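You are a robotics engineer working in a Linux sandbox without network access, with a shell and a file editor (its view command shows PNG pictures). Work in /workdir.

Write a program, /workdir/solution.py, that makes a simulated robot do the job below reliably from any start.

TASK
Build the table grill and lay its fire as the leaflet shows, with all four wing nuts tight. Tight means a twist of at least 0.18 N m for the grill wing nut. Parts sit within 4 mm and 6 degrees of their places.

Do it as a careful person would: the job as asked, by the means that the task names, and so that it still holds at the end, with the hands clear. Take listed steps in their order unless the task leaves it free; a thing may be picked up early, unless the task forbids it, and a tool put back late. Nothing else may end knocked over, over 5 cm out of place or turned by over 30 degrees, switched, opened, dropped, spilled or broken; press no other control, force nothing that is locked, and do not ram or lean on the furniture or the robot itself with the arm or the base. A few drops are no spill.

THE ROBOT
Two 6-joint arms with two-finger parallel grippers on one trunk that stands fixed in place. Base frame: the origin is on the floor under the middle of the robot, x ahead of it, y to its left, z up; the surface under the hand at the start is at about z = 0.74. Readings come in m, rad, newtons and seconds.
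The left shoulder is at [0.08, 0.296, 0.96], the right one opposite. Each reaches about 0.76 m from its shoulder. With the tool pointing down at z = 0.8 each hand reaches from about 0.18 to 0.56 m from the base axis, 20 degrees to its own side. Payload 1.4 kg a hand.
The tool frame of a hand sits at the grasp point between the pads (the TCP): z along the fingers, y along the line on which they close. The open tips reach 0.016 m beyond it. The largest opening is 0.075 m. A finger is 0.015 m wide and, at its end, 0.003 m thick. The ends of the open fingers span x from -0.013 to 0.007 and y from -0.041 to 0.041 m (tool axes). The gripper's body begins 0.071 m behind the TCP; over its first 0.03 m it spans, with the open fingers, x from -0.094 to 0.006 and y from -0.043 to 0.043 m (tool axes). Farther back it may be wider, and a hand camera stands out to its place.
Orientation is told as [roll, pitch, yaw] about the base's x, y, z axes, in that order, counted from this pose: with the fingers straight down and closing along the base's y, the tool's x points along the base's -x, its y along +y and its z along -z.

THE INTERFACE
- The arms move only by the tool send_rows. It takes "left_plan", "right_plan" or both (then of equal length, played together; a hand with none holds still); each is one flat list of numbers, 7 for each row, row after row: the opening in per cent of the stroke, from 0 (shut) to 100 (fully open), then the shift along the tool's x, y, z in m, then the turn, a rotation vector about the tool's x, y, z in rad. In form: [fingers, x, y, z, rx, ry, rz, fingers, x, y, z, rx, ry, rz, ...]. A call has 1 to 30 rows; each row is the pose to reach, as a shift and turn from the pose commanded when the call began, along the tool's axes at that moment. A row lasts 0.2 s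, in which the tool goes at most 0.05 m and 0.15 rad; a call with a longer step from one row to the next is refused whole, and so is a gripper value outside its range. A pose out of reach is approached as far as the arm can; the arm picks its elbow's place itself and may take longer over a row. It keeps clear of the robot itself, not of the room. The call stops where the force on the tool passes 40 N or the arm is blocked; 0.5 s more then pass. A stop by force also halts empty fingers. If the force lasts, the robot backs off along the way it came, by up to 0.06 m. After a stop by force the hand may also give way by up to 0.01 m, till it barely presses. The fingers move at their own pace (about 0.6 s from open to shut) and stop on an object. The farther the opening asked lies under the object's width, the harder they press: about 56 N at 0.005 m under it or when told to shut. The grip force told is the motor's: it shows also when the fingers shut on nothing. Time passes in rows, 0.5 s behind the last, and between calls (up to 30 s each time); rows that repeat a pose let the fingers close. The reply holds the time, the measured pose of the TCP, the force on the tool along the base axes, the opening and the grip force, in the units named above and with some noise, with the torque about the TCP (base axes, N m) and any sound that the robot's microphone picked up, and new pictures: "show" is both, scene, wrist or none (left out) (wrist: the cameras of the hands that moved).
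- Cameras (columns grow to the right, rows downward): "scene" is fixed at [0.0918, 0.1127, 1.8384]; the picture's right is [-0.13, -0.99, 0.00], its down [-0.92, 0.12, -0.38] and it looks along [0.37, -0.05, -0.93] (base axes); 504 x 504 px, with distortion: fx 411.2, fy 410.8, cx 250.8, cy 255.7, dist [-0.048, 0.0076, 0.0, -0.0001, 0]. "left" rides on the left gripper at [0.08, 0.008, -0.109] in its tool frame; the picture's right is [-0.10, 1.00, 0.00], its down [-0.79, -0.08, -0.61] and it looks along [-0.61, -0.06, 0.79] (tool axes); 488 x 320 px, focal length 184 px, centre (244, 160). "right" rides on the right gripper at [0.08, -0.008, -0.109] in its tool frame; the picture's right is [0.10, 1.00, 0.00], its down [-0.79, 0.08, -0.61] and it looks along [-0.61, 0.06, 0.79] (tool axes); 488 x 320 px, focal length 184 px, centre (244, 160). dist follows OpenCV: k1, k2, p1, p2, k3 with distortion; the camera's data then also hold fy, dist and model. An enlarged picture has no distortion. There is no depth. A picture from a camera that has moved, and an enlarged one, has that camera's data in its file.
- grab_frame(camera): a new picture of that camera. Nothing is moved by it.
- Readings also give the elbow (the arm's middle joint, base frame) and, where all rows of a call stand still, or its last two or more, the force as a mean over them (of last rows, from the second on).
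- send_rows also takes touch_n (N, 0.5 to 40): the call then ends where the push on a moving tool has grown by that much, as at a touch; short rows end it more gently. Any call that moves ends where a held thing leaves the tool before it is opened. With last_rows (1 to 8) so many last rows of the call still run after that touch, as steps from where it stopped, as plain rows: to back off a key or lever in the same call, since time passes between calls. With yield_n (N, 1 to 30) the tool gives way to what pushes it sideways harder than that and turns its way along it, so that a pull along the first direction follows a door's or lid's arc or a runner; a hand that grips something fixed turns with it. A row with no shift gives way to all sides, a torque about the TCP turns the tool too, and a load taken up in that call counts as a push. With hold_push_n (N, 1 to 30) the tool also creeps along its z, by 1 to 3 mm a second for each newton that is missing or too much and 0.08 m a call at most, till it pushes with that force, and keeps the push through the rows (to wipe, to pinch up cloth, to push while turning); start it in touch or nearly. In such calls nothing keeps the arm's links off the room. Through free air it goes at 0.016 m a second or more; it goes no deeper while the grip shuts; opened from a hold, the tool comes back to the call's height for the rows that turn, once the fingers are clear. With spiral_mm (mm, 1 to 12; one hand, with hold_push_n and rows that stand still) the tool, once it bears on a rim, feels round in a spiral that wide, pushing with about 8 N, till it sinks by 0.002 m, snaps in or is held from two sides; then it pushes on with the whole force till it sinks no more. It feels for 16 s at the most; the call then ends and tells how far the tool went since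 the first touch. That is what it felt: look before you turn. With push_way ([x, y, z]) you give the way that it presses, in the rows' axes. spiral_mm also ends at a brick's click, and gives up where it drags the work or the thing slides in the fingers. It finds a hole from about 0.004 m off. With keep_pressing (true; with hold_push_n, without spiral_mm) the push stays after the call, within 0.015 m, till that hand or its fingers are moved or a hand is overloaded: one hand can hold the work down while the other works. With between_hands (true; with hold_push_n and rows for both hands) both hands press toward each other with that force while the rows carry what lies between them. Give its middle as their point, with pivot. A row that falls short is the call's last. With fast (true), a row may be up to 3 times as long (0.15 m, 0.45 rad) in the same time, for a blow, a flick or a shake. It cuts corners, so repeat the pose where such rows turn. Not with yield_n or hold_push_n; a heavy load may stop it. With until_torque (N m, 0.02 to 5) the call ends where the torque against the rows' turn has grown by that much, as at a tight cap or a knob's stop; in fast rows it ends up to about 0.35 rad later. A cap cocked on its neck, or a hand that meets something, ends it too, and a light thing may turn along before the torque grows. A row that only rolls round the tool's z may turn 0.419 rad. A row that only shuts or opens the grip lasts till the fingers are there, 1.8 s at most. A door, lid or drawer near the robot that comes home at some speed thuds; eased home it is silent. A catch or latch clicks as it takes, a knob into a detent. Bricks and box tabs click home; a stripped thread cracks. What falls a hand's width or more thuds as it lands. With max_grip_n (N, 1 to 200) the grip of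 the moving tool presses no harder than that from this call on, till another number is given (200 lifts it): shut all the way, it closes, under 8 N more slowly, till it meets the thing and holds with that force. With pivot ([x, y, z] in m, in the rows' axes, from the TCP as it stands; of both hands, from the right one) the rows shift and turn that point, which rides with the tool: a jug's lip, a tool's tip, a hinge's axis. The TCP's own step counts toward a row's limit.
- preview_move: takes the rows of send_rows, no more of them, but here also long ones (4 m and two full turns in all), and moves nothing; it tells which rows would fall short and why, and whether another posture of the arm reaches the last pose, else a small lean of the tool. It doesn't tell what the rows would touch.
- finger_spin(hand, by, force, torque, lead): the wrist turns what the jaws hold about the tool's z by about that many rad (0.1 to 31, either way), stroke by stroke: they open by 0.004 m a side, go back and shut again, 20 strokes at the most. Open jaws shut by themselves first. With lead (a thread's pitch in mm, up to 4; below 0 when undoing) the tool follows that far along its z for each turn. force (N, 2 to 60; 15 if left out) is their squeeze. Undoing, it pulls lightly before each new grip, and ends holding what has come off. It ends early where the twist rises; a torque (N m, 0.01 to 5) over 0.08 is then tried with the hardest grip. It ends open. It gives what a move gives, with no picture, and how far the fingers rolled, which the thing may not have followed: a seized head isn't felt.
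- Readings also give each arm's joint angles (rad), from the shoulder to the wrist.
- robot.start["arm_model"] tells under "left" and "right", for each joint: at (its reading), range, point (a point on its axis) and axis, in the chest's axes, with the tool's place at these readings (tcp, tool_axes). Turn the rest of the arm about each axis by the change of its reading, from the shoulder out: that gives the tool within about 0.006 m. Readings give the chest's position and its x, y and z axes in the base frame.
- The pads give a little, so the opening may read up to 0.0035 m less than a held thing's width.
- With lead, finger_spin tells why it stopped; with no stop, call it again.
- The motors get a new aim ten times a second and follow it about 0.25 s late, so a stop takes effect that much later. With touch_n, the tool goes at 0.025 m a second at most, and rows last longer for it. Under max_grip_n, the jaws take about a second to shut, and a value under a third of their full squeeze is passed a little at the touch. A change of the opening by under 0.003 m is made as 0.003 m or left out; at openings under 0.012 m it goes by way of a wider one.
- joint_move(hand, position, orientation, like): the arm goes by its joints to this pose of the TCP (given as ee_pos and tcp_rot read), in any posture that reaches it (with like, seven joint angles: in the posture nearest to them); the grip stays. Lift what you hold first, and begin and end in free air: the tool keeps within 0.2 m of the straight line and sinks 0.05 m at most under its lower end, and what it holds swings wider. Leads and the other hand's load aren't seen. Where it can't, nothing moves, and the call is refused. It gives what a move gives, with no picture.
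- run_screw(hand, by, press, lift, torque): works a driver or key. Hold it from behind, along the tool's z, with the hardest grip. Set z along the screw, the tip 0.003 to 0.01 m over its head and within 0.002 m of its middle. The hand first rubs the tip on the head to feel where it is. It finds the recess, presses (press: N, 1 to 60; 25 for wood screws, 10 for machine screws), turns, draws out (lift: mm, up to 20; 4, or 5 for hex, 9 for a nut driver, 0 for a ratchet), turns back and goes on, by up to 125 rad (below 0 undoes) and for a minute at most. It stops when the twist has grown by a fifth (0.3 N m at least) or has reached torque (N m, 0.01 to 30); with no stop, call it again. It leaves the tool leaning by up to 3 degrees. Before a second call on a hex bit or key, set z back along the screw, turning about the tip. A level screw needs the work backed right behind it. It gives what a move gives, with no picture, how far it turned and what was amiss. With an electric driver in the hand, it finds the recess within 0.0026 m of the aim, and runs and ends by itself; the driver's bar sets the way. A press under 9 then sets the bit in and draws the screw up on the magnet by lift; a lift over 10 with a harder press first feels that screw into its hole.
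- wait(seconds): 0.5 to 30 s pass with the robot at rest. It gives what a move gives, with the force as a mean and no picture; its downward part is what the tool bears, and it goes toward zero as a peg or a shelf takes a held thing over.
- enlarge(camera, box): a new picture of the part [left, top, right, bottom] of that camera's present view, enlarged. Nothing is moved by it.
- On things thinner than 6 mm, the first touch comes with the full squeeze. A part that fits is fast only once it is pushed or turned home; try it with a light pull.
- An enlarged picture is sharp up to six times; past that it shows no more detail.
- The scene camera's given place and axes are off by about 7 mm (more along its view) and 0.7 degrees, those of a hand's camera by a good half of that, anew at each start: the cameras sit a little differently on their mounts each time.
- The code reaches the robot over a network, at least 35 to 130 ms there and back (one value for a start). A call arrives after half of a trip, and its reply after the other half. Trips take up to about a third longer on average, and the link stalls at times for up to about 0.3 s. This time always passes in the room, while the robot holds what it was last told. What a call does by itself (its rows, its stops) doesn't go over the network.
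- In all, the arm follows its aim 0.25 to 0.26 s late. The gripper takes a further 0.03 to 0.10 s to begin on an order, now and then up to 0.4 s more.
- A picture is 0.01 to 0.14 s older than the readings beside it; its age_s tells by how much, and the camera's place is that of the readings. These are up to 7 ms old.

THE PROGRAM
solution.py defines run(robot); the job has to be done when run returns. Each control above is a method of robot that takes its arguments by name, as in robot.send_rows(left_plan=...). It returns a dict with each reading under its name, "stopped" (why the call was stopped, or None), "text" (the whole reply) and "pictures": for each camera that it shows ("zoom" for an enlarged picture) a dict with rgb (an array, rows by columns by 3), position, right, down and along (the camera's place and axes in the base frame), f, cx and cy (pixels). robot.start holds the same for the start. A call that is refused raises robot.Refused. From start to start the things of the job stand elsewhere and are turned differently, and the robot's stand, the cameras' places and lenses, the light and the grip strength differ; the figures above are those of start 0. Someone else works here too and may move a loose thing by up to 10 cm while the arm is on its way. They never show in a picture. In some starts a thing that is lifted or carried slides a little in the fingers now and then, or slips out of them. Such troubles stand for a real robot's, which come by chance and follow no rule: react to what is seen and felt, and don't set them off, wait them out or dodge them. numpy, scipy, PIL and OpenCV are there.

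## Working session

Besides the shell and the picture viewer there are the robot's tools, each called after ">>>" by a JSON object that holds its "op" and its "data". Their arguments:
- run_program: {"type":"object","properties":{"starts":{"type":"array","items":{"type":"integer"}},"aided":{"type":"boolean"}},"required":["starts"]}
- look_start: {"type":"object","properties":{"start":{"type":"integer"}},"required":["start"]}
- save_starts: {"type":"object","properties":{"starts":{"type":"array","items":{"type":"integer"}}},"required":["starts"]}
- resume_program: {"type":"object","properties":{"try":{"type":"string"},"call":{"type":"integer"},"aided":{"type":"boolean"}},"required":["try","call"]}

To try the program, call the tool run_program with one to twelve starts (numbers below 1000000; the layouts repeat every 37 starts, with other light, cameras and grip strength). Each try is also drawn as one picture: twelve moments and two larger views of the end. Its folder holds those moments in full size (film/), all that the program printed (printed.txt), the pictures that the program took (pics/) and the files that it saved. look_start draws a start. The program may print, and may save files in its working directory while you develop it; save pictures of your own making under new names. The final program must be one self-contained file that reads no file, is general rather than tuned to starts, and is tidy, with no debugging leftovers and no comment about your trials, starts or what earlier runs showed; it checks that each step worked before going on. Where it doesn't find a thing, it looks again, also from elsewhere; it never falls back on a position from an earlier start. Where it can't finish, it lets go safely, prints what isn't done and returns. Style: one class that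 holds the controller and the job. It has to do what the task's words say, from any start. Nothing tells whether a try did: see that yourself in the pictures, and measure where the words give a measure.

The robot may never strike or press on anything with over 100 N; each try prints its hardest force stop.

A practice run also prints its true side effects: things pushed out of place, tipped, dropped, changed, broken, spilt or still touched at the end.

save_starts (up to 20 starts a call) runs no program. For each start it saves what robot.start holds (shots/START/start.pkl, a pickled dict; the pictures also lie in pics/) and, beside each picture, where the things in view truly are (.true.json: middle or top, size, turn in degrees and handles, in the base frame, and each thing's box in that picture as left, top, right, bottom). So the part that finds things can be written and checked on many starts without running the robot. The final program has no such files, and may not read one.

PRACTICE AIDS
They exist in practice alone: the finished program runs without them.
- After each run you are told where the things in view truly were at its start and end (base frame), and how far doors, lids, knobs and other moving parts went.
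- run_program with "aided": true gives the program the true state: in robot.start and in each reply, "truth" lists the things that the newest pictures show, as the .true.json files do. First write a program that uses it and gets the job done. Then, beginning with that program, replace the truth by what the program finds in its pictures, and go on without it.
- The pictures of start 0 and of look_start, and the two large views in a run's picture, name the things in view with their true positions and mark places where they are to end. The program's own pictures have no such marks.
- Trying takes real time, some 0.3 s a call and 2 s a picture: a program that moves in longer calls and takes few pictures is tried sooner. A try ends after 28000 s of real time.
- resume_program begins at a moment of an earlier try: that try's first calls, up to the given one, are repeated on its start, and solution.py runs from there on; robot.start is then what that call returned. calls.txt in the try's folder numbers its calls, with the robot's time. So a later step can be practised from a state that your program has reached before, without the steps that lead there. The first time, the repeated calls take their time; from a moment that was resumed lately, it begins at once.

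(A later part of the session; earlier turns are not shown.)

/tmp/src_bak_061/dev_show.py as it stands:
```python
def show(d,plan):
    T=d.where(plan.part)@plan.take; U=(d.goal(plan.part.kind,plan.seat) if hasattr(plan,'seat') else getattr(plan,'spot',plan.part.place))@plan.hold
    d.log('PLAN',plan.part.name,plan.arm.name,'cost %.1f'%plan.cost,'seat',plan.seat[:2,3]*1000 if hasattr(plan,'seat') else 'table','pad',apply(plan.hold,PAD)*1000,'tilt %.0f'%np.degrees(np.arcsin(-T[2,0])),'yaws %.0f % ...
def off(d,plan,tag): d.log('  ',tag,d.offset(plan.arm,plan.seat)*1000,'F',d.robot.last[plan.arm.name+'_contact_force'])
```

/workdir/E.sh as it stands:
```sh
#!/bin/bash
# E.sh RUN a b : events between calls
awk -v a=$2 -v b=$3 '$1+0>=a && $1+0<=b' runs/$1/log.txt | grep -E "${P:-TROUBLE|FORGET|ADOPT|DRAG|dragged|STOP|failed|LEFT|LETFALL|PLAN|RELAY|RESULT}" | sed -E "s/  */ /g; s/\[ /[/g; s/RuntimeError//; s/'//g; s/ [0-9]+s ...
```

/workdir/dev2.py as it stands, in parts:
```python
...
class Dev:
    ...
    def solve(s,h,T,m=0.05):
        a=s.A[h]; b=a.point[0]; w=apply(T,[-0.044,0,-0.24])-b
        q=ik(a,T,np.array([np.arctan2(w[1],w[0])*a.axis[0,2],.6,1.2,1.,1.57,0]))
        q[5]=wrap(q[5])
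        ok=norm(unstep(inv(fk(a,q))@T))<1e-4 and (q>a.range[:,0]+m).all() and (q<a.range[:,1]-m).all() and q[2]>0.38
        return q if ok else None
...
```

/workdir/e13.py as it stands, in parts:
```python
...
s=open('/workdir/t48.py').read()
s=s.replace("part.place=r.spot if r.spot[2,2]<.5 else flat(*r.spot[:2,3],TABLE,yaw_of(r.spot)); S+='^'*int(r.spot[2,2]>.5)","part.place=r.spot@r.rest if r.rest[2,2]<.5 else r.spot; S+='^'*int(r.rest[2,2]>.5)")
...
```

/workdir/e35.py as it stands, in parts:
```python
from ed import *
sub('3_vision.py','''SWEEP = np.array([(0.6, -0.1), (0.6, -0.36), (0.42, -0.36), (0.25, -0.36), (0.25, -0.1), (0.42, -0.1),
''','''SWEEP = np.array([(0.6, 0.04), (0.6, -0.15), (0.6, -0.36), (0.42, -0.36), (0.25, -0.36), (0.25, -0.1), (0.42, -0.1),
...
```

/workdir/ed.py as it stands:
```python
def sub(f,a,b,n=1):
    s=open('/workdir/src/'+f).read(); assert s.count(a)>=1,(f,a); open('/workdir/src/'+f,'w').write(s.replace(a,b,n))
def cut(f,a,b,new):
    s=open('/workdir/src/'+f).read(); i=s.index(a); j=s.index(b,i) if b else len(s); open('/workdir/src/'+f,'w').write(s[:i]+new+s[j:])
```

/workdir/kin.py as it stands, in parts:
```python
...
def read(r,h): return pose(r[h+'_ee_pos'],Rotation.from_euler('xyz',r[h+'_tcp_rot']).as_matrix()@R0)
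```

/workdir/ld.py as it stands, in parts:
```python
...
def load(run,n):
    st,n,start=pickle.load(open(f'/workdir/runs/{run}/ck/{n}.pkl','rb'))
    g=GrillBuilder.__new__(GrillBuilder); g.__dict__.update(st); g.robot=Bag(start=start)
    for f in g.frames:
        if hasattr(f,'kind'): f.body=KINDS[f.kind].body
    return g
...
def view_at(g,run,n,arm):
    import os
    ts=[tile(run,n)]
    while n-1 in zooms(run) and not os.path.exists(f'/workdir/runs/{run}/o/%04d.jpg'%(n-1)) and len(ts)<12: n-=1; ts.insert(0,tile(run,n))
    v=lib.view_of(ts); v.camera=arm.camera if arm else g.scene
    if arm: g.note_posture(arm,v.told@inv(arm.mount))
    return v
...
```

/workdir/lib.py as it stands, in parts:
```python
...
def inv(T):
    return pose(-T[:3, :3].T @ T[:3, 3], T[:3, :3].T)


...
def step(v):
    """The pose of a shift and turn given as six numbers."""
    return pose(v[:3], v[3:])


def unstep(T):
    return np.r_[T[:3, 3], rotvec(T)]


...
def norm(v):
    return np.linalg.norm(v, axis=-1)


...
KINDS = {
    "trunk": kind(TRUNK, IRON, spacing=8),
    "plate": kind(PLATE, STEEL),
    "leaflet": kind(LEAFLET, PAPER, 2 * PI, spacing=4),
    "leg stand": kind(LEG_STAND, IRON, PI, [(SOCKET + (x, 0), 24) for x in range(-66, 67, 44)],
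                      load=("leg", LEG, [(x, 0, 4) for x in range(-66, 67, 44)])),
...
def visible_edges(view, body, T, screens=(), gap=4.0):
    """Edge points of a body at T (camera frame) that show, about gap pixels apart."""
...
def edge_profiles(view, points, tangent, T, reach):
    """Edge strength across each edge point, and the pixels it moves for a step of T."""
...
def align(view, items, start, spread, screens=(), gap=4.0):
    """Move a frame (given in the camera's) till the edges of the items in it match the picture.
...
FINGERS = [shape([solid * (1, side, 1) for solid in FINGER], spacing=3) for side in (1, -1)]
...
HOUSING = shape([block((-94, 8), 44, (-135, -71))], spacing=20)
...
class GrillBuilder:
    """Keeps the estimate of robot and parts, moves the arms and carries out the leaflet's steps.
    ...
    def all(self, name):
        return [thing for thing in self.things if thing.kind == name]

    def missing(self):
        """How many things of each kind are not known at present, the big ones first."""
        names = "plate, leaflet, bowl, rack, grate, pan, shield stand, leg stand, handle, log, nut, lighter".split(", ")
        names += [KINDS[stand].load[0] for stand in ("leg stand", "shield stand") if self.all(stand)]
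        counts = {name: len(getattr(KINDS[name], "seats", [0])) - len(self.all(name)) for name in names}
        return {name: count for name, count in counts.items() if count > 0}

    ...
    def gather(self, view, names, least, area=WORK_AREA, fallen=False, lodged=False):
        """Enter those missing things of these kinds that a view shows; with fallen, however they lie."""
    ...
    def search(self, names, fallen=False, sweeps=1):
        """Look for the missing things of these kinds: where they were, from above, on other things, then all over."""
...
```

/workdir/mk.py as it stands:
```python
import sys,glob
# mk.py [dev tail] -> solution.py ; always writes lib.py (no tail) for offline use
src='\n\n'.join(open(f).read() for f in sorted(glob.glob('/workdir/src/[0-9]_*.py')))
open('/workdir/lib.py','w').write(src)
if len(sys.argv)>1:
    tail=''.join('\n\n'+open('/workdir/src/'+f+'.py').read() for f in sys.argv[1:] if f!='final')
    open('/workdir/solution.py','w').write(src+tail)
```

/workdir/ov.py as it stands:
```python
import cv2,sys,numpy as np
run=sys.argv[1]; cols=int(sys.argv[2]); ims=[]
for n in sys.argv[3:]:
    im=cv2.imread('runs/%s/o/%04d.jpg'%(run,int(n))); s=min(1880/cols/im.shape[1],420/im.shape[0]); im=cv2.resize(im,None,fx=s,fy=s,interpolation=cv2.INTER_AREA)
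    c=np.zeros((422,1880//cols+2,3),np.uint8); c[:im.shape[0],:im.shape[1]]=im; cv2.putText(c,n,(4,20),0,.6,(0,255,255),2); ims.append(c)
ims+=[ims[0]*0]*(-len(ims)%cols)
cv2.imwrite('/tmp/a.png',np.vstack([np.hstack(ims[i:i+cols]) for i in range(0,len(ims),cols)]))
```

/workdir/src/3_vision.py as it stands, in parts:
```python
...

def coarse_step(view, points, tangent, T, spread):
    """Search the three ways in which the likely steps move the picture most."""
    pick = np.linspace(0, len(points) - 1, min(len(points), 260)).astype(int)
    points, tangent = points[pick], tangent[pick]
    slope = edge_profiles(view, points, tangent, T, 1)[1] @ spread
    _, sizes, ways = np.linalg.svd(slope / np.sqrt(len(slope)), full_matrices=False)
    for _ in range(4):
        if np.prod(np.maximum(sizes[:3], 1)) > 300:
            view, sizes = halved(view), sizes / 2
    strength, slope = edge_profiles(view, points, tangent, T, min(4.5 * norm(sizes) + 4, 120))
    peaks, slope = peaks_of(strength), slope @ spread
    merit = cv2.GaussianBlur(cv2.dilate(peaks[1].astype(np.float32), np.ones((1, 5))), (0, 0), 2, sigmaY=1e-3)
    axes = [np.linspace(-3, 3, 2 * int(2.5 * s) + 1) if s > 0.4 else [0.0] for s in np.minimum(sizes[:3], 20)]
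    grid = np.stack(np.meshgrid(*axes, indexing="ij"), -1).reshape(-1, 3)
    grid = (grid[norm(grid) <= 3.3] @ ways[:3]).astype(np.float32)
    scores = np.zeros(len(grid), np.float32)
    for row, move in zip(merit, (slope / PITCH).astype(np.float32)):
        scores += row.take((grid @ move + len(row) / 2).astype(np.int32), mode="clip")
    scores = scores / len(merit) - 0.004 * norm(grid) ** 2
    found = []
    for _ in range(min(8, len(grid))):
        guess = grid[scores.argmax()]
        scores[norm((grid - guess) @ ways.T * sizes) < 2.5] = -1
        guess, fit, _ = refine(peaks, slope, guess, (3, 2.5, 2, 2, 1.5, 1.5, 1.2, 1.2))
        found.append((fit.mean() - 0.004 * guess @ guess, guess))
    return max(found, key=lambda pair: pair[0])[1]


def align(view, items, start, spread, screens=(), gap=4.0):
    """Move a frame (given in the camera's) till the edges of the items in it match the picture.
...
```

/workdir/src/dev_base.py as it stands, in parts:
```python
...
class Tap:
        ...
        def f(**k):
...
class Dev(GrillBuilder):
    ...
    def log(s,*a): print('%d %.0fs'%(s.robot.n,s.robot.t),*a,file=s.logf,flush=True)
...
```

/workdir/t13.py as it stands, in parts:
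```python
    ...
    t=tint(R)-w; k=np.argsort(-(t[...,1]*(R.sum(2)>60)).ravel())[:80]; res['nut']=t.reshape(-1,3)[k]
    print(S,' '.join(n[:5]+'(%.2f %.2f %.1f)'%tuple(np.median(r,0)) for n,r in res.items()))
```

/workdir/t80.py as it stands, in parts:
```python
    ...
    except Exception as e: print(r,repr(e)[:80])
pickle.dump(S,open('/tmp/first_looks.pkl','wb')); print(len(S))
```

```bash
cd /workdir && cat > t82.py <<'E'
from ld import *
import time
S=pickle.load(open('/tmp/first_looks.pkl','rb')); rng=np.random.default_rng(0)
body=KINDS['plate'].body
for run,name,view,st,spread,sc in S[:14]:
    screens=[(b,p,m) for b,(p,m) in zip([*FINGERS,HOUSING],sc)]
    fs=[align(view,[(body,np.eye(4))],st@step(spread@rng.normal(size=6)*.5*(k>0)),spread,screens) for k in range(6)]
    b=max(fs,key=lambda f:f.score); w=min(fs,key=lambda f:f.score)
    i=visible_edges(view,body,b.T,screens); slope=edge_profiles(view,body.points[i],body.tangent[i],b.T,1)[1]@spread
    _,sizes,ways=np.linalg.svd(slope/np.sqrt(len(slope)),full_matrices=False)
    print(run,name,sizes,'%.2f %.2f'%(b.score,w.score),'true',ways@np.linalg.solve(spread,unstep(inv(st)@b.T)),'err px',ways@np.linalg.solve(spread,unstep(inv(b.T)@w.T))*sizes)
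E
python3 t82.py
```

```text
060_start25 left [26.7 19.1  5.4  4.2  0.6  0.5] 0.82 0.48 true [-0.6  0.4  0.2  0.4  0.2 -0.5] err px [ 0.8 -3.  -3.1  0.3 -0.2  0.7]
060_start25 right [40.  21.   5.8  4.6  1.3  0.7] 0.75 0.52 true [-0.4 -0.2  0.4 -0.9 -0.1  0.1] err px [ 1.1  0.6 -1.1  1.4  0.5 -0.5]
060_start26 left [26.5 18.7  5.8  4.3  0.7  0.5] 0.83 0.82 true [ 0.1 -0.2  0.1 -0.1 -0.1 -0.6] err px [ 0. -0.  0. -0. -0.  0.]
060_start26 right [26.  23.   7.2  4.7  0.7  0.6] 0.80 0.32 true [ 0.2  0.1  0.2 -0.  -0.6  0.2] err px [ 4.6 -3.4 -0.3 -0.   0.1  0.1]
060_start27 left [33.7 22.8  6.   4.   1.3  0.6] 0.78 0.44 true [-0.1 -0.   0.   0.1 -0.9 -0.5] err px [ 3.5  0.  -3.3  1.   1.1  0.4]
060_start27 right [26.9 21.1  7.3  4.3  0.7  0.5] 0.83 0.52 true [ 0.5  0.4  0.3 -0.7  0.3 -0.5] err px [ 3.2  0.2 -0.2  0.4 -0.3  0.7]
060_start28 left [34.1 21.2  6.1  4.   1.   0.5] 0.85 0.54 true [ 0.1  0.4 -0.1 -0.4 -0.3 -0.1] err px [ 1.3 -1.8 -0.4  1.4  1.3  0.3]
060_start28 right [40.  19.6  5.7  4.6  1.1  0.6] 0.45 0.33 true [-0.  -0.7  0.3 -1.   0.1 -1.4] err px [ 0.2 -2.7  0.5  1.6 -0.2  1.7]
060_start29 left [27.6 17.7  5.7  4.   0.6  0.5] 0.85 0.56 true [ 0.3 -0.5  0.1 -0.6 -0.1 -0.8] err px [ 0.4 -0.6 -0.9  1.2 -0.2  0.8]
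060_start29 right [44.6 20.2  6.4  5.1  1.2  0.7] 0.50 0.43 true [-0.  -0.3 -0.3  0.9 -0.6 -0.1] err px [-0.8 -0.4  1.3 -1.5 -0.3  0.3]
060_start30 left [24.3 19.5  6.7  4.2  0.7  0.5] 0.80 0.80 true [-0.8  0.4 -0.8 -0.6 -0.  -1.5] err px [-0.  0.  0.  0. -0. -0.]
060_start30 right [39.5 21.1  6.   4.6  1.2  0.6] 0.78 0.49 true [-0.1  1.   0.5 -0.1 -1.5 -1. ] err px [ 0.2  1.9  1.4 -1.   0.3  1.1]
060_start31 left [25.3 20.9  6.1  4.5  0.7  0.6] 0.82 0.82 true [ 0.2 -0.1 -0.2  0.1 -0.1 -0.2] err px [-0. -0. -0.  0. -0. -0.]
060_start31 right [29.3 17.7  5.5  4.2  0.7  0.5] 0.82 0.54 true [ 0.3 -0.5 -0.3 -1.   0.5  0. ] err px [ 0.4 -0.7  0.5  1.1 -1.   0.2]
```

```bash
cd /workdir && cp -r src /tmp/src_bak_064 && cat > e36.py <<'E'
from ed import *
sub('3_vision.py','''    """Search the three ways in which the likely steps move the picture most."""''','''    """Search the three ways in which the likely steps move the picture most; a wide search takes two rounds."""''')
sub('3_vision.py','''    for _ in range(4):
        if np.prod(np.maximum(sizes[:3], 1)) > 300:
''','''    sharp, narrow = view, ways.T * np.minimum(np.linspace(1.9, 1.4, 6) / (sizes + 1e-9), 1)
    for _ in range(4):
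        if np.prod(np.maximum(sizes[:3], 1)) > 300:
''')
sub('3_vision.py','''    return max(found, key=lambda pair: pair[0])[1]


def align''','''    best = max(found, key=lambda pair: pair[0])[1]
    if view is sharp:
        return best
    return best + narrow @ coarse_step(sharp, points, tangent, T @ step(spread @ best), spread @ narrow)


def align''')
E
python3 e36.py && timeout 500 python3 t81.py; sed -n 160,320p src/3_vision.py
```

```text
060_start25 right 0.75 0.75 0.52 0.75
060_start28 right 0.54 0.45 0.49 0.74
060_start29 right 0.51 0.64 0.70 0.51
060_start32 left 0.81 0.71 0.28 0.80
060_start35 right 0.53 0.75 0.75 0.62
060_start36 right 0.68 0.46 0.68 0.68
061_start42 right 0.82 0.82 0.48 0.82
061_start43 left 0.79 0.79 0.62 0.58
061_start43 right 0.39 0.40 0.34 0.43
061_start54 right 0.69 0.69 0.69 0.53
061_start61 right 0.79 0.39 0.79 0.79
061_start64 left 0.84 0.33 0.83 0.84
063_start29 right 0.72 0.72 0.51 0.72
063_start38 right 0.78 0.78 0.78 0.48
063_start43 left 0.79 0.59 0.61 0.60
063_start43 right 0.57 0.58 0.46 0.68
064_start43 left 0.59 0.78 0.79 0.61
064_start43 right 0.65 0.57 0.33 0.55
064_start54 left 0.82 0.82 0.82 0.37
0.052083333333333336 0.10069444444444445 0.7642722220451432 14.080116271972656
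        T = start @ step(spread @ moved)
    return Bag(T=T, score=float(fits.mean()), points=points, fits=fits, moved=moved, information=information)


# ---------------------------------------------------------------- finding things on the table

WORK_AREA = np.array([(0.13, -0.62), (0.84, 0.74)])
SWEEP = np.array([(0.6, 0.04), (0.6, -0.15), (0.6, -0.36), (0.42, -0.36), (0.25, -0.36), (0.25, -0.1), (0.42, -0.1),
                  (0.42, 0.18), (0.25, 0.18), (0.25, 0.46), (0.42, 0.46), (0.6, 0.46), (0.6, 0.24)])
ASKEW = spread_of((4, 4, 6), 150)
LOOKALIKES = {"bowl": [flat(0, 0, 0, PI)], "leg stand": [flat(x, 0, 0) for x in (0.044, -0.044)],
              "leaflet": [flat(0, y, 0) for y in (0.045, -0.045, 0.09, -0.09)]}


def tint_of(rgb):
    level = np.log(np.maximum(rgb, 0) + 4)
    return np.stack([level[..., 0] - level[..., 1], level[..., 1] - level[..., 2], level[..., 1]], -1)


def layer(view, eye, picture, z, area, cell):
    """The picture as it falls on a level plane, with rows along x and columns along y."""
    lens = np.array([[view.f, 0, view.centre[0]], [0, view.f, view.centre[1]], [0, 0, 1]])
    plane = np.array([[0, cell, area[0, 0]], [cell, 0, area[0, 1]], [0, 0, z], [0, 0, 1]])
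    size = ((area[1] - area[0]) / cell).astype(int)[::-1]
    return cv2.warpPerspective(picture, lens @ inv(eye)[:3] @ plane, size.tolist(),
                               flags=cv2.INTER_LINEAR | cv2.WARP_INVERSE_MAP, borderValue=(np.nan,) * 3)


def table_tint(view, eye, mask):
    """The usual tint of the wood that a view shows beside the masked pixels."""
    rgb = np.where(mask[..., None], np.nan, view.rgb)
    tints = tint_of(layer(view, eye, rgb, TABLE, np.array([(0.22, -0.5), (0.7, 0.6)]), 0.004))
    tints = tints[(tints[..., :2].min(2) > 0.05) & (tints[..., 0] < 0.6)]
    return np.median(tints, 0) if len(tints) else np.zeros(3)


def likeness(tints, colour):
    """How well tints, less that of the table, agree with a colour (0 to 1)."""
    return np.nan_to_num(np.exp(-0.5 * (((tints - colour[0]) / colour[1]) ** 2).sum(-1))).astype(np.float32)


def edge_field(tints):
    """Edges as complex numbers: the angle is twice that of the edge, the size up to 1."""
    tints = tints * np.float32((2, 2, 1))
    slope = cv2.Sobel(tints, -1, 0, 1, scale=0.125) + 1j * cv2.Sobel(tints, -1, 1, 0, scale=0.125)
    slope = np.nan_to_num(slope)
    square, power = -(slope ** 2).sum(2), (abs(slope) ** 2).sum(2)
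    real, imaginary, power = [cv2.GaussianBlur(m, (0, 0), 0.6) for m in (square.real, square.imag, power)]
    return ((real + 1j * imaginary) / (power + 0.06 ** 2)).astype(np.complex64)


def outline(view, points):
    return cv2.convexHull(project(view, points).clip(-1e4, 1e4).astype(np.int32))


def covered(view, screens):
    """The pixels that the screens cover, or that are blank."""
    mask = np.uint8(view.rgb.max(2) < 1)
    for body, place, _ in screens:
        for corners in body.solids:
            seen = apply(place, corners)
            front, back = seen[seen[:, 2] > 0.02], seen[seen[:, 2] <= 0.02, None]
            cuts = front + (back - front) * (front[:, 2:] - 0.02) / (front - back)[..., 2:]
            if len(front):
                cv2.fillConvexPoly(mask, outline(view, np.r_[front, cuts.reshape(-1, 3)]), 1)
    return cv2.dilate(mask, np.ones((5, 5))) > 0


def likely_spots(view, eye, name, rest, area, mask, wood, count):
    """Poses at which a kind of thing, lying in its rest pose on the table, agrees best with the view."""
    body = KINDS[name].looks
    radius = norm(apply(rest, body.box)[:, :2]).max()
    cell = max(0.002, radius / 45)
    above = Bag(f=1000.0, centre=np.zeros(2) + 500, size=np.zeros(2) + 1000)
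    index = visible_edges(above, body, pose((0, 0, 1), (PI, 0, 0)) @ rest, gap=2)
    index = index[abs(body.tangent[index] @ rest[2, :3]) < 0.3]
    index = np.random.default_rng(0).permutation(index)[:70]
    edges, tangent = apply(rest, body.points[index]), body.tangent[index] @ rest[:3, :3].T
    inner = apply(rest, body.inner[:24])
    bounds = area + np.array([[-1], [1]]) * (radius + 2 * cell)
    pixels = cell * view.f / norm(eye[:3, 3] - (*area.mean(0), TABLE))
    tints = tint_of(cv2.GaussianBlur(view.rgb, (0, 0), 0.35 * pixels)) - wood
    tints[mask] = np.nan
    levels = [(points[:, 2] / (2 * cell)).round().astype(int) for points in (edges, inner)]
    fields = {k: edge_field(layer(view, eye, tints, TABLE + 2 * cell * k, bounds, cell)) for k in set(levels[0])}
    alike = likeness(tints, KINDS[name].colour)
    colours = {k: np.nan_to_num(layer(view, eye, alike, TABLE + 2 * cell * k, bounds, cell)) for k in set(levels[1])}
    rows, columns = ((area[1] - area[0]) / cell).astype(int)

    def window(picture, point):
        i, j = ((point[:2] + area[0] - bounds[0]) / cell).round().astype(int)
        return picture[i:i + rows, j:j + columns]

    period = KINDS[name].period if rest[2, 2] > 0.99 else 2 * PI
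    yaws = np.linspace(-period / 2, period / 2, int(period * radius / (1.8 * cell)) + 1, endpoint=False)
    best, best_yaw = np.full((rows, columns), -1, np.float32), np.zeros((rows, columns), np.float32)
    for yaw in yaws[abs(yaws) < 0.6] if name == "leaflet" else yaws:
        turn = flat(0, 0, 0, yaw)
        phases = np.exp(-2j * (np.arctan2(tangent[:, 1], tangent[:, 0]) + yaw)).astype(np.complex64)
        edge = sum(window(fields[k], p) * phase for k, p, phase in zip(levels[0], apply(turn, edges), phases)).real
        colour = sum(window(colours[k], p) for k, p in zip(levels[1], apply(turn, inner)))
        score = edge / len(edges) * (0.25 + colour / len(inner))
        best_yaw[score > best] = yaw
        best = np.maximum(best, score)
    spots, near = [], int(max(0.008, radius / 6) / cell)
    for _ in range(count):
        i, j = np.unravel_index(best.argmax(), best.shape)
        if best[i, j] > 0.08:
            spots.append(flat(*(area[0] + cell * np.array((i, j))), TABLE, best_yaw[i, j]) @ rest)
        best[max(i - near, 0):i + near + 1, max(j - near, 0):j + near + 1] = -1
    return spots


def contrast(view, name, T, mask, wood):
    """How much more the colour of a kind shows on its outline at T (camera frame) than round it."""
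    this = KINDS[name]
    corners = outline(view, apply(T, np.vstack(this.looks.solids)))[:, 0].astype(float)
    rim = np.vstack([corners + (np.roll(corners, 1, 0) - corners) * share for share in (0.25, 0.5, 0.75)])
    outward = rim - corners.mean(0)
    rim += outward / (norm(outward)[:, None] + 1e-9) * (2 + 0.005 * view.f / T[2, 3])
    shares = []
    for pixels in (project(view, apply(T, this.looks.inner)), rim):
        u, v = pixels[((pixels >= 0) & (pixels < view.size - 1)).all(1)].round().astype(int).T
        alike = likeness(tint_of(view.rgb[v, u]) - wood, this.colour)[~mask[v, u]]
        shares.append(alike.sum() / max(len(alike), 0.7 * len(pixels)))
    return shares[0] - 0.7 * shares[1]


def exposure(view, name, T, screens):
    """Whether the view shows enough of a kind of thing at T (camera frame) to know it by (0 to 1)."""
    points = apply(T, KINDS[name].looks.inner)
    pixels = project(view, points)
    share = np.mean(((pixels > 0) & (pixels < view.size)).all(1) & unscreened(points, screens))
    return min(share / (0.45 if name == "leaflet" else 0.7), 1)


def recognise(view, eye, name, screens, area=WORK_AREA, rest=np.eye(4), count=6, askew=False):
    """Merits and poses of the places where the view may show a kind of thing; screens are the known things.

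    One that is askew need not be level, and may lie over these.
    """
    mask, found = covered(view, screens), []
    wood = table_tint(view, eye, mask)
    if askew:
        mask = covered(view, [screen for screen in screens if (eye @ screen[1])[2, 3] > TABLE + 0.1])
    spots = likely_spots(view, eye, name, rest, area, mask, wood, count)
    if name in LOOKALIKES and rest[2, 2] > 0.9:
        spots = [spot @ other for spot in spots[:3] for other in (np.eye(4), *LOOKALIKES[name])]
    spread = spread_of((4, 10 if name == "leaflet" else 4, 1.5), (5, 5, 50 if name == "plate" else 100))
    spread = carry(inv(rest)) @ np.diag(ASKEW if askew else spread)
    for spot in spots:
        fit = Bag(T=inv(eye) @ spot)
        for _ in range(2 if askew else 1):
            fit = align(view, [(KINDS[name].looks, np.eye(4))], fit.T, spread, screens)
        found.append((fit.score * (0.5 + contrast(view, name, fit.T, mask, wood)), eye @ fit.T))
    return sorted(found, key=lambda pair: -pair[0])
```

```bash
cd /workdir && cat > e37.py <<'E'
from ed import *
sub('3_vision.py','def coarse_step(view, points, tangent, T, spread):','def coarse_step(view, points, tangent, T, spread, count=3):')
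sub('3_vision.py','Search the three ways in which','Search those ways in which')
sub('3_vision.py','for s in np.minimum(sizes[:3], 20)]','for s in np.minimum(sizes[:count], 20)]')
sub('3_vision.py','''indexing="ij"), -1).reshape(-1, 3)
    grid = (grid[norm(grid) <= 3.3] @ ways[:3])''','''indexing="ij"), -1).reshape(-1, count)
    grid = (grid[norm(grid) <= 3.3] @ ways[:count])''')
sub('3_vision.py','spread @ narrow)','spread @ narrow, 4)')
E
python3 e37.py && timeout 500 python3 t81.py
```

```text
060_start28 right 0.74 0.53 0.63 0.74
060_start32 left 0.81 0.71 0.33 0.80
060_start35 right 0.75 0.75 0.58 0.75
060_start36 right 0.68 0.55 0.68 0.68
061_start42 right 0.82 0.82 0.54 0.82
061_start43 right 0.59 0.47 0.51 0.58
061_start54 right 0.69 0.70 0.69 0.53
061_start61 right 0.79 0.38 0.79 0.80
061_start64 left 0.84 0.37 0.83 0.84
063_start43 left 0.79 0.58 0.78 0.79
063_start43 right 0.57 0.68 0.58 0.68
064_start43 left 0.79 0.78 0.79 0.55
064_start43 right 0.65 0.57 0.41 0.57
064_start54 left 0.82 0.82 0.82 0.37
0.020833333333333332 0.06944444444444445 0.7795984690631038 13.820971727371216
```

```bash
cd /workdir && cat t27.py; ls -t t*.py | head -20 | tr '\n' ' '; cat > t83.py <<'E'
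from ld import *
import glob,os,time
t=time.time()
for r in sys.argv[1:]:
    ck=sorted(glob.glob(f'runs/{r}/ck/*.pkl'),key=lambda p:int(os.path.basename(p)[:-4]))[0]
    ref=load(r,os.path.basename(ck)[:-4]); g=GrillBuilder(ref.robot)
    n0=int(open(f'runs/{r}/log.txt').readline().split()[0])
    for a in g.arms: a.parked=True; a.joints.q=np.array([1.5*a.side,.2,.15,-.35,-.55*a.side,-1.9*a.side])
    v=view_at(g,r,n0,None); names=list(g.missing()); g.gather(v,names,.55); g.gather(v,['leg stand','shield stand'],.45)
    false=[(x.kind,(x.place[:2,3]*1000).round()) for x in g.things if x.parent is None and min([norm((x.place-y.place)[:2,3]) for y in ref.all(x.kind)],default=1)>.035]
    print(r,g.missing(),false,'%.0f'%(time.time()-t),flush=True)
E
(timeout 560 python3 t83.py $(ls runs | grep ^060) > /tmp/o1 &  timeout 560 python3 t83.py $(ls runs | grep ^061) > /tmp/o2; wait); cat /tmp/o1 /tmp/o2
```

```text
# offline planner on layouts
from lib import *
import pickle,sys,time,os
np.set_printoptions(precision=0,suppress=True,linewidth=200)
def state(s):
    class R: start=pickle.load(open(f'shots/{s}/start.pkl','rb')); Refused=KeyError
    g=GrillBuilder(R); L=pickle.load(open(f'lay/{s}.pkl','rb'))
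    ls=[T for k,T in L if k=='leg stand'][0]
    L=[(k,T) for k,T in L if k!='shield stand' and (k!='nut' or T[0,3]<.66)]+[('shield stand',flat(ls[0,3],ls[1,3]-.172,TABLE,PI/2))]
    for k,T in L:
        t=g.add_thing(k,None,T,np.zeros(6)); g.sites.append(T[:2,3])
        if KINDS[k].load:
            for sp in KINDS[k].load[2]: g.add_thing(KINDS[k].load[0],t,pose(np.array(sp)*MM),np.zeros(6))
    g.plate=g.all('plate')[0]
    return g
if __name__=='__main__':
  only=os.environ.get('ONLY')
  for s in map(int,sys.argv[1:]):
    g=state(s); S=f'{s}:'; t0=time.time()
    for n in ORDER:
        S+=' '+n[:3]
        for k in range(len(KINDS[n].seats)):
            if not g.loose(n): S+=' ?'; continue
            p=None; nd=0
            for _ in range(7 if not only or n in only else 0):
                p=g.plan_step(n); r=g.plan_relay(n,p)
                hard=[] if r and r.cost<8+2*nd or p and p.cost<8+2*nd else g.loose(n)
                d=[x for x in (g.plan_drag(q) for q in hard if q.parent is None) if x]
                if r and not d: S+=' R%.0f'%r.cost+'^'*int(r.spot[2,3]>.75); r.part.parent=None; r.part.place=r.spot; continue
                if not d: break
                d=d[0]; nd+=1; S+=' %s%s'%(d.part.place[:2,3]*1000,'c%.0f'%r.cost if r else '')+' D%s%s'%(d.shift[:2]*1000,'%.0f'%np.degrees(np.arccos(-(d.part.place@d.take)[2,2]))); d.part.place=pose(d.shift)@d.part.place
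            if not p:
                part=g.loose(n)[0]; seat=g.seats(n)[0][0]
                if not only or n in only: S+=' NONE'+str(g.where(part)[:2,3]*1000)
            else:
                part,seat=p.part,p.seat; S+=' %.0f'%p.cost; l=abs(rotvec(inv(p.hold)@p.take)[0])
                if l>.01: S+='L%.0f'%(l/.09)
                if n=='shield': S+=' x%.0f t%.0f'%(apply(p.hold,PAD)[0]*1000,np.degrees(np.arcsin(-p.hold[2,0])))
            if n=='bowl' and (g.where(g.plate)@seat)[0,1]<0: S+='(near)'
            part.parent=g.plate; part.place=seat.copy(); part.seat=seat
    print(S,'%.0fs'%(time.time()-t0),flush=True)
t82.py t81.py t80.py t75.py t74.py t73.py t72.py t71.py t70.py t69.py t68.py t67.py t66.py t65.py t64.py t63.py t61.py t62.py t27.py t60.py 060_start25 {} [] 15
060_start26 {} [] 30
060_start27 {} [] 44
060_start28 {} [] 59
060_start29 {} [] 74
060_start30 {} [] 88
060_start31 {'handle': 1} [] 103
060_start32 {} [] 118
060_start33 {'log': 2} [] 131
060_start34 {} [] 146
060_start35 {} [] 161
060_start36 {} [] 176
061_start38 {'leaflet': 1, 'rack': 1, 'log': 1, 'nut': 3} [('log', array([720.,  46.]))] 14
061_start42 {'handle': 1, 'nut': 2} [] 33
061_start43 {} [] 46
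061_start45 {} [] 61
061_start53 {} [] 76
061_start54 {} [] 89
061_start56 {} [] 102
061_start57 {'log': 1} [] 118
061_start58 {'nut': 2} [] 131
061_start59 {'plate': 1, 'rack': 1, 'shield stand': 1, 'handle': 2, 'log': 3, 'nut': 1, 'lighter': 2} [] 145
061_start61 {} [] 159
061_start64 {} [] 176
```

```bash
cd /workdir && for r in 061_start38 061_start59; do echo == $r; awk '$1+0<=40' runs/$r/log.txt | grep -v anchor | sed -E 's/  */ /g; s/\[.*\]//' | cut -c1-60 | head -30 | tr '\n' ';'; echo; P="FORGET|ADOPT|prepared|STOP" N=20 ./E.sh $r 0 200; done; python3 ov.py 061_start59 1 $(head -1 runs/061_start59/log.txt | cut -d' ' -f1)
```

```text
== 061_start38
10 10s see plate 10 0.77 584  m0.2;10 10s see bowl 11 0.85 340  m0.3;10 10s see grate 12 0.76 594  m0.3;10 10s see pan 13 0.70 175  m0.4;10 10s see shield stand 14 0.54 207  m0.6;10 10s see leg stand 16 0.74 315  m0.2;10 10s see handle 21 0.88 120  m0.1;10 10s see handle 22 0.84 92  m0.1;10 10s see log 23 0.81 106  m0.0;10 10s see log 24 0.69 64  m0.2;10 10s see nut 25 0.77 40  m0.1;10 10s see lighter 26 0.91 38  m0.1;10 10s see lighter 27 0.88 44  m0.1;14 30s see left tool 0.52 183  m0.5;16 31s see left tool 0.36 192  m0.5;18 32s see left tool 0.44 198  m0.5;22 37s see plate 10 0.81 709  m0.1;26 45s see plate 10 0.80 746  m0.1;32 50s see plate 10 0.79 866  m1.0;37 58s see right tool 0.58 183  m0.4;39 60s see right tool 0.48 203  m0.5; File "solution.py", line 2405, in advance; try: r=super().advance(name); ~~~~~~~~~~~~~~~^^^^^^; File "solution.py", line 2256, in advance; raise RuntimeError(f"the {name} is not found");RuntimeError: the shield is not found;;During handling of the above exception, another exception oc;;
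70 ADOPT rack [350 -118 739] up 1.00 
77 FORGET log 24 [720 43 740]
77 ADOPT leaflet [662 86 740] up 1.00 
89 ADOPT log [203 -296 739] up 1.00 
89 ADOPT log [287 -275 739] up 1.00 
114 ADOPT nut [383 309 740] up 1.00 
114 ADOPT nut [246 356 739] up 1.00 
126 ADOPT nut [352 356 740] up 1.00 
126 == CHECKPOINT prepared {} real 218 cpu 34
== 061_start59
10 9s see leaflet 10 0.86 357  m0.2;10 9s see bowl 11 0.88 749  m2.3;10 9s see grate 12 0.56 344  m0.6;10 9s see pan 13 0.67 439  m1.4;10 9s see leg stand 14 0.73 427  m0.6;10 9s see nut 19 0.88 76  m0.1;10 9s see nut 20 0.85 89  m0.1;10 9s see nut 21 0.63 50  m0.5;10 9s scan ;16 30s see grate 12 0.66 486  m1.1;16 30s scan ;22 34s scan ;28 39s scan ;34 42s scan ;40 46s ADOPT plate  up 1.00 ;40 46s see plate 22 0.65 686  m0.1;
40 ADOPT plate [425 107 738] up 1.00 
85 ADOPT shield stand [535 43 739] up 1.00 
92 ADOPT log [618 -312 740] up 1.00 
104 ADOPT log [459 -294 740] up 1.00 
104 ADOPT log [269 -241 739] up 1.00 
116 ADOPT rack [379 -136 737] up 1.00 
116 ADOPT handle [287 34 741] up 1.00 
116 ADOPT lighter [221 9.4 740] up 1.00 
129 ADOPT handle [259 193 740] up 1.00 
129 ADOPT nut [250 321 739] up 1.00 
159 == CHECKPOINT prepared {lighter: 1} real 234 cpu 35
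```

View /tmp/a.png

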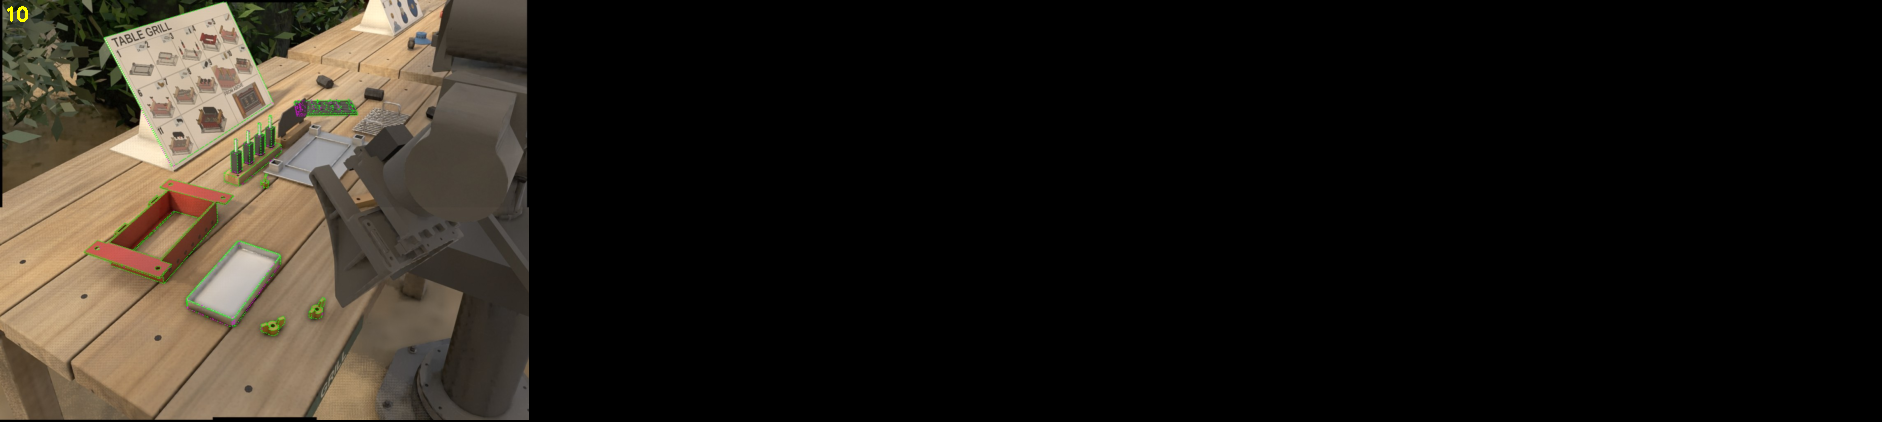

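```bash
cd /workdir && cat src/dev_show.py; grep -n -A12 '"shield"' src/2_parts.py | cut -c1-170 | head -60; python3 - <<'E'
import glob,re
for f in sorted(glob.glob('runs/0[56]*/log.txt')):
    L=open(f).read().split('\n')
    for i,l in enumerate(L):
        if 'PLAN' in l and 'shield' in l:
            blk=[]
            for m in L[i+1:]:
                if re.search('PLAN|TROUBLE|held|Traceback',m): break
                blk.append(m)
            fo=[b for b in blk if 'forced' in b]
            if len(fo)>2: print(f[5:16],re.sub(r' +',' ',l.split('shield')[1])[3:95],'|',len(fo),fo[0].split(' w ')[1],fo[-1].split(' w ')[1],re.sub(r' +',' ',m)[9:60])
E
```

```text
def show(d,plan):
    T=d.where(plan.part)@plan.take; U=(d.goal(plan.part.kind,plan.seat) if getattr(plan,'seat',None) is not None else getattr(plan,'spot',plan.part.place))@plan.hold
    d.log('PLAN',plan.part.name,plan.arm.name,'cost %.1f'%plan.cost,'seat',plan.seat[:2,3]*1000 if getattr(plan,'seat',None) is not None else 'table','pad',apply(plan.hold,PAD)*1000,'tilt %.0f'%np.degrees(np.arcsin(-T[2,0])),'yaws %.0f %.0f'%(np.degrees(yaw_of(T@DOWN)),np.degrees(yaw_of(U@DOWN))),'%.0f %.0f'%(plan.opening*1000,plan.release*1000),'lean %.2f'%rotvec(inv(plan.hold)@plan.take)[0],'from',d.where(plan.part)[:2,3]*1000)
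def off(d,plan,tag): d.log('  ',tag,d.offset(plan.arm,plan.seat)*1000,'F',d.robot.last[plan.arm.name+'_contact_force'])
79:    "shield stand": kind(SHIELD_STAND, IRON, load=("shield", SHIELD, [(0, 0, 4)])),
80-    "pan": kind(PAN, STEEL, seats=[(0, 0, 6)], lead=4.2,
81-                grips=[(x, y, 12, PI / 2, 1.5, abs(x) / 60) for x in (0, 30, -30, 55, -55) for y in (39.25, -39.25)]
82-                + [(x, 0, 12, 0, 1.5, 1) for x in (74.25, -74.25)]),
83-    "leg": kind(LEG, IRON, PI / 2, seats=[(*corner, 6) for corner in CORNERS], lead=17.6, play=0.6, push=10,
84-                grips=[(0, 0, z, angle, 16, abs(z - 44) / 40) for angle in (0, PI / 2) for z in (44, 53)],
85-                lying=[(0, 0, 48, angle, 16, 1) for angle in (0, PI / 2)]),
86-    "bowl": kind(BOWL, RED, 2 * PI, [(ring(4, corner), 45) for corner in CORNERS], seats=[(0, 0, 26)],
87-                 clear=80, lead=28, push=20,
88-                 aslant=[(x, y, 28, PI / 2, 3, abs(x) / 30) for x in (0, 18, -18, 40, -40, 65, -65)
89-                         for y in (48.5, -48.5)]),
90-    "handle": kind(HANDLE, BEECH, PI, [(ring(3.8, (0, y)), 14) for y in (55, -55)], seats=[(100, 0, 71), (-100, 0, 71)],
91-                   lead=25, play=0.9, faces=2,
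--
108:    "shield": kind(SHIELD, IRON, seats=[(0, 52, 51)], lead=20, play=0.6, toll=25,
109-                   grips=[(x, 0, 62, PI / 2, 3, (x / 25) ** 2) for x in (0, 20, -20, 40, -40)],
110-                   aslant=[(x, 0, 75, PI / 2, 3, 2 + (x / 12) ** 2) for x in (0, 12, -12, 24, -24)]),
111-}
112:ORDER = ["pan", "leg", "bowl", "handle", "nut", "grate", "log", "lighter", "rack", "shield"]
113-THREAD = 0.006  # how far over its seat a nut meets the thread, whose pitch is 1 mm
114-TURNS = 38  # rad from there till it is tight
115-NUT_GRIP = (0, 0, 0.0105)
116-TIGHT = 0.38  # N m as read, with the wrist's friction
117-
118-
119-def turns_of(name, place):
120-    """A pose in all the turns about its z that come to the same for a kind of part; a nut may have any."""
121-    period = PI / 12 if name == "nut" else KINDS[name].period
122-    return [place @ flat(0, 0, 0, turn) for turn in np.arange(0, 6.2, period)]
123-
124-
--
140:    this, rests = KINDS[name], [] if name == "shield" else [np.eye(4)]
141-    if rests and this.body.high[0] > 0.03:
142-        return rests
143-    planes = ConvexHull(np.vstack(this.body.solids) - this.body.centre).equations
144-    normals, depths = planes[:, :3], -planes[:, 3]
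145-    stable = (normals * depths[:, None] @ normals.T - depths).max(1) < 0.00002
146-    ways = np.random.default_rng(0).normal(size=(2000, 3))
147-    shares = np.bincount((ways @ normals.T / depths * stable).argmax(1), minlength=len(depths)) / len(ways)
148-    found = {}
149-    for normal, depth, share in zip(normals, depths, shares):
150-        level = next((level for level in found if abs(level - depth) < 0.0005), depth)
151-        if share:
152-            found.setdefault(level, [0, normal])[0] += share
051_start8/  right cost 19.9 seat [ -0. -52.] pad [12. 0. 75.] tilt 45 yaws 90 82 23 23 lean 0.27 from [ | 10 5.8 15.3 1.9 50.9 held [ 1.1 0.1 0. 0.5 24.1 2.5] w1.9
052_start10  right cost 11.4 seat [ 0. 52.] pad [ 0. 0. 75.] tilt -38 yaws -91 -90 23 23 lean -0.18 from | 7 4.3 16.1 2.3 54.8 s held [ 1. -0.1 0.3 5.2 -3.5 4.7] w2.3
052_start6/  left cost 17.0 seat [ 0. 52.] pad [-24. 0. 75.] tilt -30 yaws 90 90 23 23 lean 0.27 from [6 | 16 8.3 12.5 2.3 57.2 s held [ 1.4 -0.2 -0. -2. -22.8 -1.7] w2.3
059_start13  left cost 5.3 seat [ 0. 52.] pad [-20. 0. 62.] tilt -37 yaws 90 107 23 23 lean 0.00 from [5 | 3 2.4 56.9 2.4 56.9 s held [ -0.1 0.1 0.7 5.8 -13.7 3.4] w2.4
059_start17  left cost 10.4 seat [ 0. 52.] pad [ 0. 0. 75.] tilt -22 yaws 90 84 23 23 lean 0.27 from [63 | 31 7.9 10.5 4.1 59.1 s held [ 0.7 -0.7 -0.3 -23.7 -5.1 10. ] w3.6
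060_start27  right cost 9.9 seat [ -0. -52.] pad [ 0. 0. 75.] tilt -30 yaws -94 -94 23 23 lean -0.09 fro | 4 2.9 17.0 2.3 53.8 s held [ 1.6 0.1 -1.6 1.5 17.1 1.2] w2.3
060_start31  right cost 0.1 seat [ 0. 52.] pad [ 0. 0. 62.] tilt 7 yaws 90 92 23 23 lean 0.00 from [ 483 | 3 2.2 59.8 2.2 59.8 s held [-0.8 -0. -0.3 -8.3 10.4 -2.5] w2.2
061_start45  right cost 20.9 seat [ -0. -52.] pad [12. 0. 75.] tilt 45 yaws 90 82 23 23 lean 0.27 from [ | 10 5.8 16.7 2.2 51.5 s held [ 1. 0.2 -0.3 -7. 44. 2. ] w2.2
061_start54  left cost 12.3 seat [ -0. -52.] pad [ 0. 0. 75.] tilt -22 yaws 90 84 23 23 lean 0.27 from [ | 14 6.8 40.4 6.4 15.6 s TROUBLE shield RuntimeError('the shield slipped o
061_start59  left cost 0.8 seat [ 0. 52.] pad [ 0. 0. 62.] tilt -15 yaws 90 92 23 23 lean 0.00 from [539 | 3 2.3 53.1 2.3 52.9 s held [ 0.2 -0.1 -0.6 0.5 0.8 -0.4] w2.3
063_start17  left cost 13.6 seat [ -0. -52.] pad [-12. 0. 75.] tilt -23 yaws 90 84 23 23 lean 0.27 from  | 20 8.2 9.5 6.2 36.6 TROUBLE take the shield sticks in its stand
063_start17  left cost 13.6 seat [ -0. -52.] pad [ 0. 0. 75.] tilt -22 yaws 90 85 23 23 lean 0.27 from [ | 20 7.7 33.3 7.0 29.6 TROUBLE shield RuntimeError('the shield sticks in i
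063_start43  right cost 17.2 seat [ 0. 52.] pad [-24. 0. 75.] tilt -45 yaws -90 -89 23 23 lean -0.18 fro | 20 6.4 44.7 6.2 44.3 TROUBLE take the shield sticks in its stand
063_start45  right cost 20.3 seat [ -0. -52.] pad [12. 0. 75.] tilt 45 yaws 91 83 23 23 lean 0.27 from [ | 9 5.6 16.5 1.9 50.6 eld [-0.1 0.2 -0.8 -1.6 30.1 4.3] w1.9
064_start10  right cost 13.0 seat [ 0. 52.] pad [12. 0. 75.] tilt -36 yaws -78 -89 23 23 lean -0.23 from | 21 5.2 55.0 2.3 54.3 held [ 1.7 0.5 -0.4 0.3 -23.9 -5.5] w2.3
064_start17  left cost 12.9 seat [ -0. -52.] pad [-12. 0. 75.] tilt -20 yaws 80 84 23 23 lean 0.40 from  | 22 7.2 60.5 4.8 59.7 held [ -0.6 0.1 0.8 -119.4 34.1 -48.8] w3.6
064_start43  left cost 12.4 seat [ 0. 52.] pad [ 0. 0. 75.] tilt -27 yaws 76 91 23 23 lean 0.37 from [62 | 20 7.0 57.0 2.4 57.1 held [-0.7 -0. -1.1 7.6 4.6 2.8] w2.4
064_start45  left cost 14.1 seat [ -0. -52.] pad [-12. 0. 75.] tilt -27 yaws 77 82 23 23 lean 0.37 from  | 11 6.1 51.3 2.4 51.0 held [ -0.1 0. 0.7 7.5 -32.4 5.5] w2.4
064_start58  left cost 5.9 seat [ -0. -52.] pad [ 0. 0. 75.] tilt -22 yaws 87 90 23 23 lean 0.13 from [5 | 7 2.8 60.4 2.6 59.9 Traceback (most recent call last):
```

```bash
cd /workdir && grep -n -B1 -A6 "^SHIELD" src/2_parts.py | cut -c1-160; python3 - <<'E'
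import glob,re
for r in ['052_start6','059_start17','061_start54','063_start17','063_start43','063_start45','052_start10','064_start43','064_start45']:
    L=open(f'runs/{r}/log.txt').read().split('\n')
    i=[i for i,l in enumerate(L) if 'PLAN' in l and 'shield' in l][0]; s=[]
    for m in L[i+1:]:
        if re.search('PLAN|TROUBLE|held|Traceback',m): break
        if 'forced' in m:
            z=float(re.search(r' z ([\d.]+)',m)[1]); w,g=m.split(' w ')[1].split()[:2]; f=re.search(r'forced \[(.*?)\]',m)[1].split()
            s.append('%.0f,%.0f:%.0f/%s/%.0f'%(float(f[0]),float(f[2]),z-800,w,float(g)))
    print(r,' '.join(s))
E
```

```text
25-        + mirrored([prism(ring(2.5, (68.4, 22), 12), 6.3, 31.3)], 0, 1))
26:SHIELD = ([prism([(s * x, z) for s in (1, -1) for x, z in ((70, 20), (70, 62), (55, 78))], -1.5, 1.5, 1)]
27-          + mirrored([block((35, 55), 1.5, (0, 20))], 0))
28-LEG_STAND = [block(85, 18, (0, 20))]
29-SOCKET = np.array([(1, 1), (-1, 1), (-1, -1), (1, -1)]) * 8.9
30:SHIELD_STAND = [block(66, 20, (0, 20))]
31-LEAFLET = [prism([(15 * k + x, 25.6 * k + z) for k in (strip, strip + 1) for x, z in ((0, 2), (3, 0))], -209, 209, 1)
32-           for strip in range(10)]
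33-TRUNK = ([block((60, 166), 430, (z, z + 12)) for z in range(776, 872, 12)]
34-         + mirrored([prism(ring(72, (60, 300), 8), z, z + 30) for z in range(880, 1000, 30)], 1))
35-
36-# Colours as log(R/G), log(G/B), log(G), less those of the table top: the mean, then the scatter.
052_start6 2,0:25/8.3/12 3,0:25/8.3/13 2,1:26/8.3/11 2,1:26/8.3/12 3,2:28/8.3/12 2,2:27/8.3/12 2,2:29/8.3/12 3,3:28/8.3/12 2,3:32/7.9/11 2,4:33/7.9/11 3,4:44/7.9/10 0,1:41/2.6/57 0,2:43/2.3/57 0,4:42/2.3/57 2,6:43/2.3/57 0,7:97/2.3/57
059_start17 2,-0:25/7.9/10 3,0:26/7.9/10 2,1:26/7.7/9 2,1:28/6.5/43 3,2:28/6.2/41 2,2:28/6.0/41 2,2:28/6.0/40 3,3:28/6.0/40 2,3:28/6.0/40 2,4:29/6.0/40 3,4:29/6.0/40 2,4:30/6.7/20 1,5:30/6.7/18 3,5:31/6.7/18 2,6:31/6.7/18 1,6:32/6.7/18 3,6:32/6.7/17 3,7:33/6.7/17 1,7:39/6.2/16 0,1:39/4.6/60 0,2:40/4.3/60 0,4:40/4.3/60 2,6:41/4.3/60 0,7:42/4.3/60 2,8:43/4.3/60 0,10:44/4.3/60 4,12:45/4.3/60 0,13:45/4.3/60 4,14:46/4.1/60 0,16:46/4.1/60 6,18:48/4.1/59
061_start54 2,-0:29/6.8/40 3,0:30/6.2/38 1,1:29/6.0/37 2,1:29/6.0/37 3,2:30/6.0/37 2,2:30/6.0/38 2,2:30/6.4/19 3,3:31/6.4/19 2,3:31/6.4/19 1,4:31/6.4/19 3,4:33/6.4/18 2,4:32/6.4/18 1,5:33/6.2/17 2,5:40/6.4/16
063_start17 2,0:27/8.2/10 3,0:27/8.2/10 2,1:28/8.2/9 2,1:28/7.0/41 3,2:28/6.7/39 2,2:28/6.5/38 2,2:28/6.2/37 3,3:28/6.2/38 2,3:29/6.2/37 2,4:29/6.2/38 3,4:29/6.2/38 2,4:30/6.2/37 1,5:29/6.2/37 3,5:30/6.2/37 2,6:30/6.2/37 1,6:30/6.2/36 2,6:31/6.2/36 2,7:31/6.2/37 1,7:31/6.2/37 2,8:32/6.2/37
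063_start43 4,0:21/6.4/45 6,0:22/6.4/45 3,1:22/6.4/44 4,1:22/6.4/45 6,2:23/6.4/45 3,2:23/6.4/45 3,2:23/6.4/45 6,3:24/6.4/45 4,3:24/6.2/44 3,4:24/6.2/44 6,4:24/6.2/45 4,4:25/6.4/45 3,5:25/6.4/45 5,5:25/6.4/45 4,6:26/6.4/45 2,6:25/6.4/45 5,6:27/6.2/45 5,7:26/6.2/44 2,7:26/6.2/44 4,8:27/6.2/44
063_start45 3,0:30/5.6/16 4,0:32/5.7/16 2,1:34/5.6/16 3,1:38/5.6/16 4,2:38/5.6/16 2,2:38/5.6/16 2,2:41/5.6/16 0,1:47/1.9/51 0,2:66/1.9/51
052_start10 4,-0:33/4.3/16 6,0:39/4.6/16 3,1:38/4.1/14 4,1:43/4.1/15 6,2:46/5.2/17 0,1:52/2.3/55 0,2:67/2.3/55
064_start43 7,1:30/7.0/57 12,2:31/7.0/57 3,3:31/7.0/57 6,4:32/7.0/57 12,5:32/6.8/57 4,6:33/6.8/57 4,7:35/6.4/58 12,8:36/6.4/56 6,9:36/6.4/57 3,10:38/6.2/57 12,11:34/6.0/57 7,12:35/6.0/57 2,13:40/6.0/56 11,14:36/5.8/57 8,15:37/5.6/57 2,16:38/5.4/57 10,17:40/5.4/57 10,18:42/5.2/57 2,19:50/4.8/57 8,20:296/2.4/57
064_start45 7,1:30/6.1/51 12,2:31/6.1/51 3,3:31/6.1/51 6,4:32/6.1/51 12,5:33/6.0/51 4,6:35/5.8/51 4,7:36/5.6/51 12,8:37/5.6/52 6,9:37/5.6/51 3,10:39/5.4/51 12,11:216/2.4/51
```

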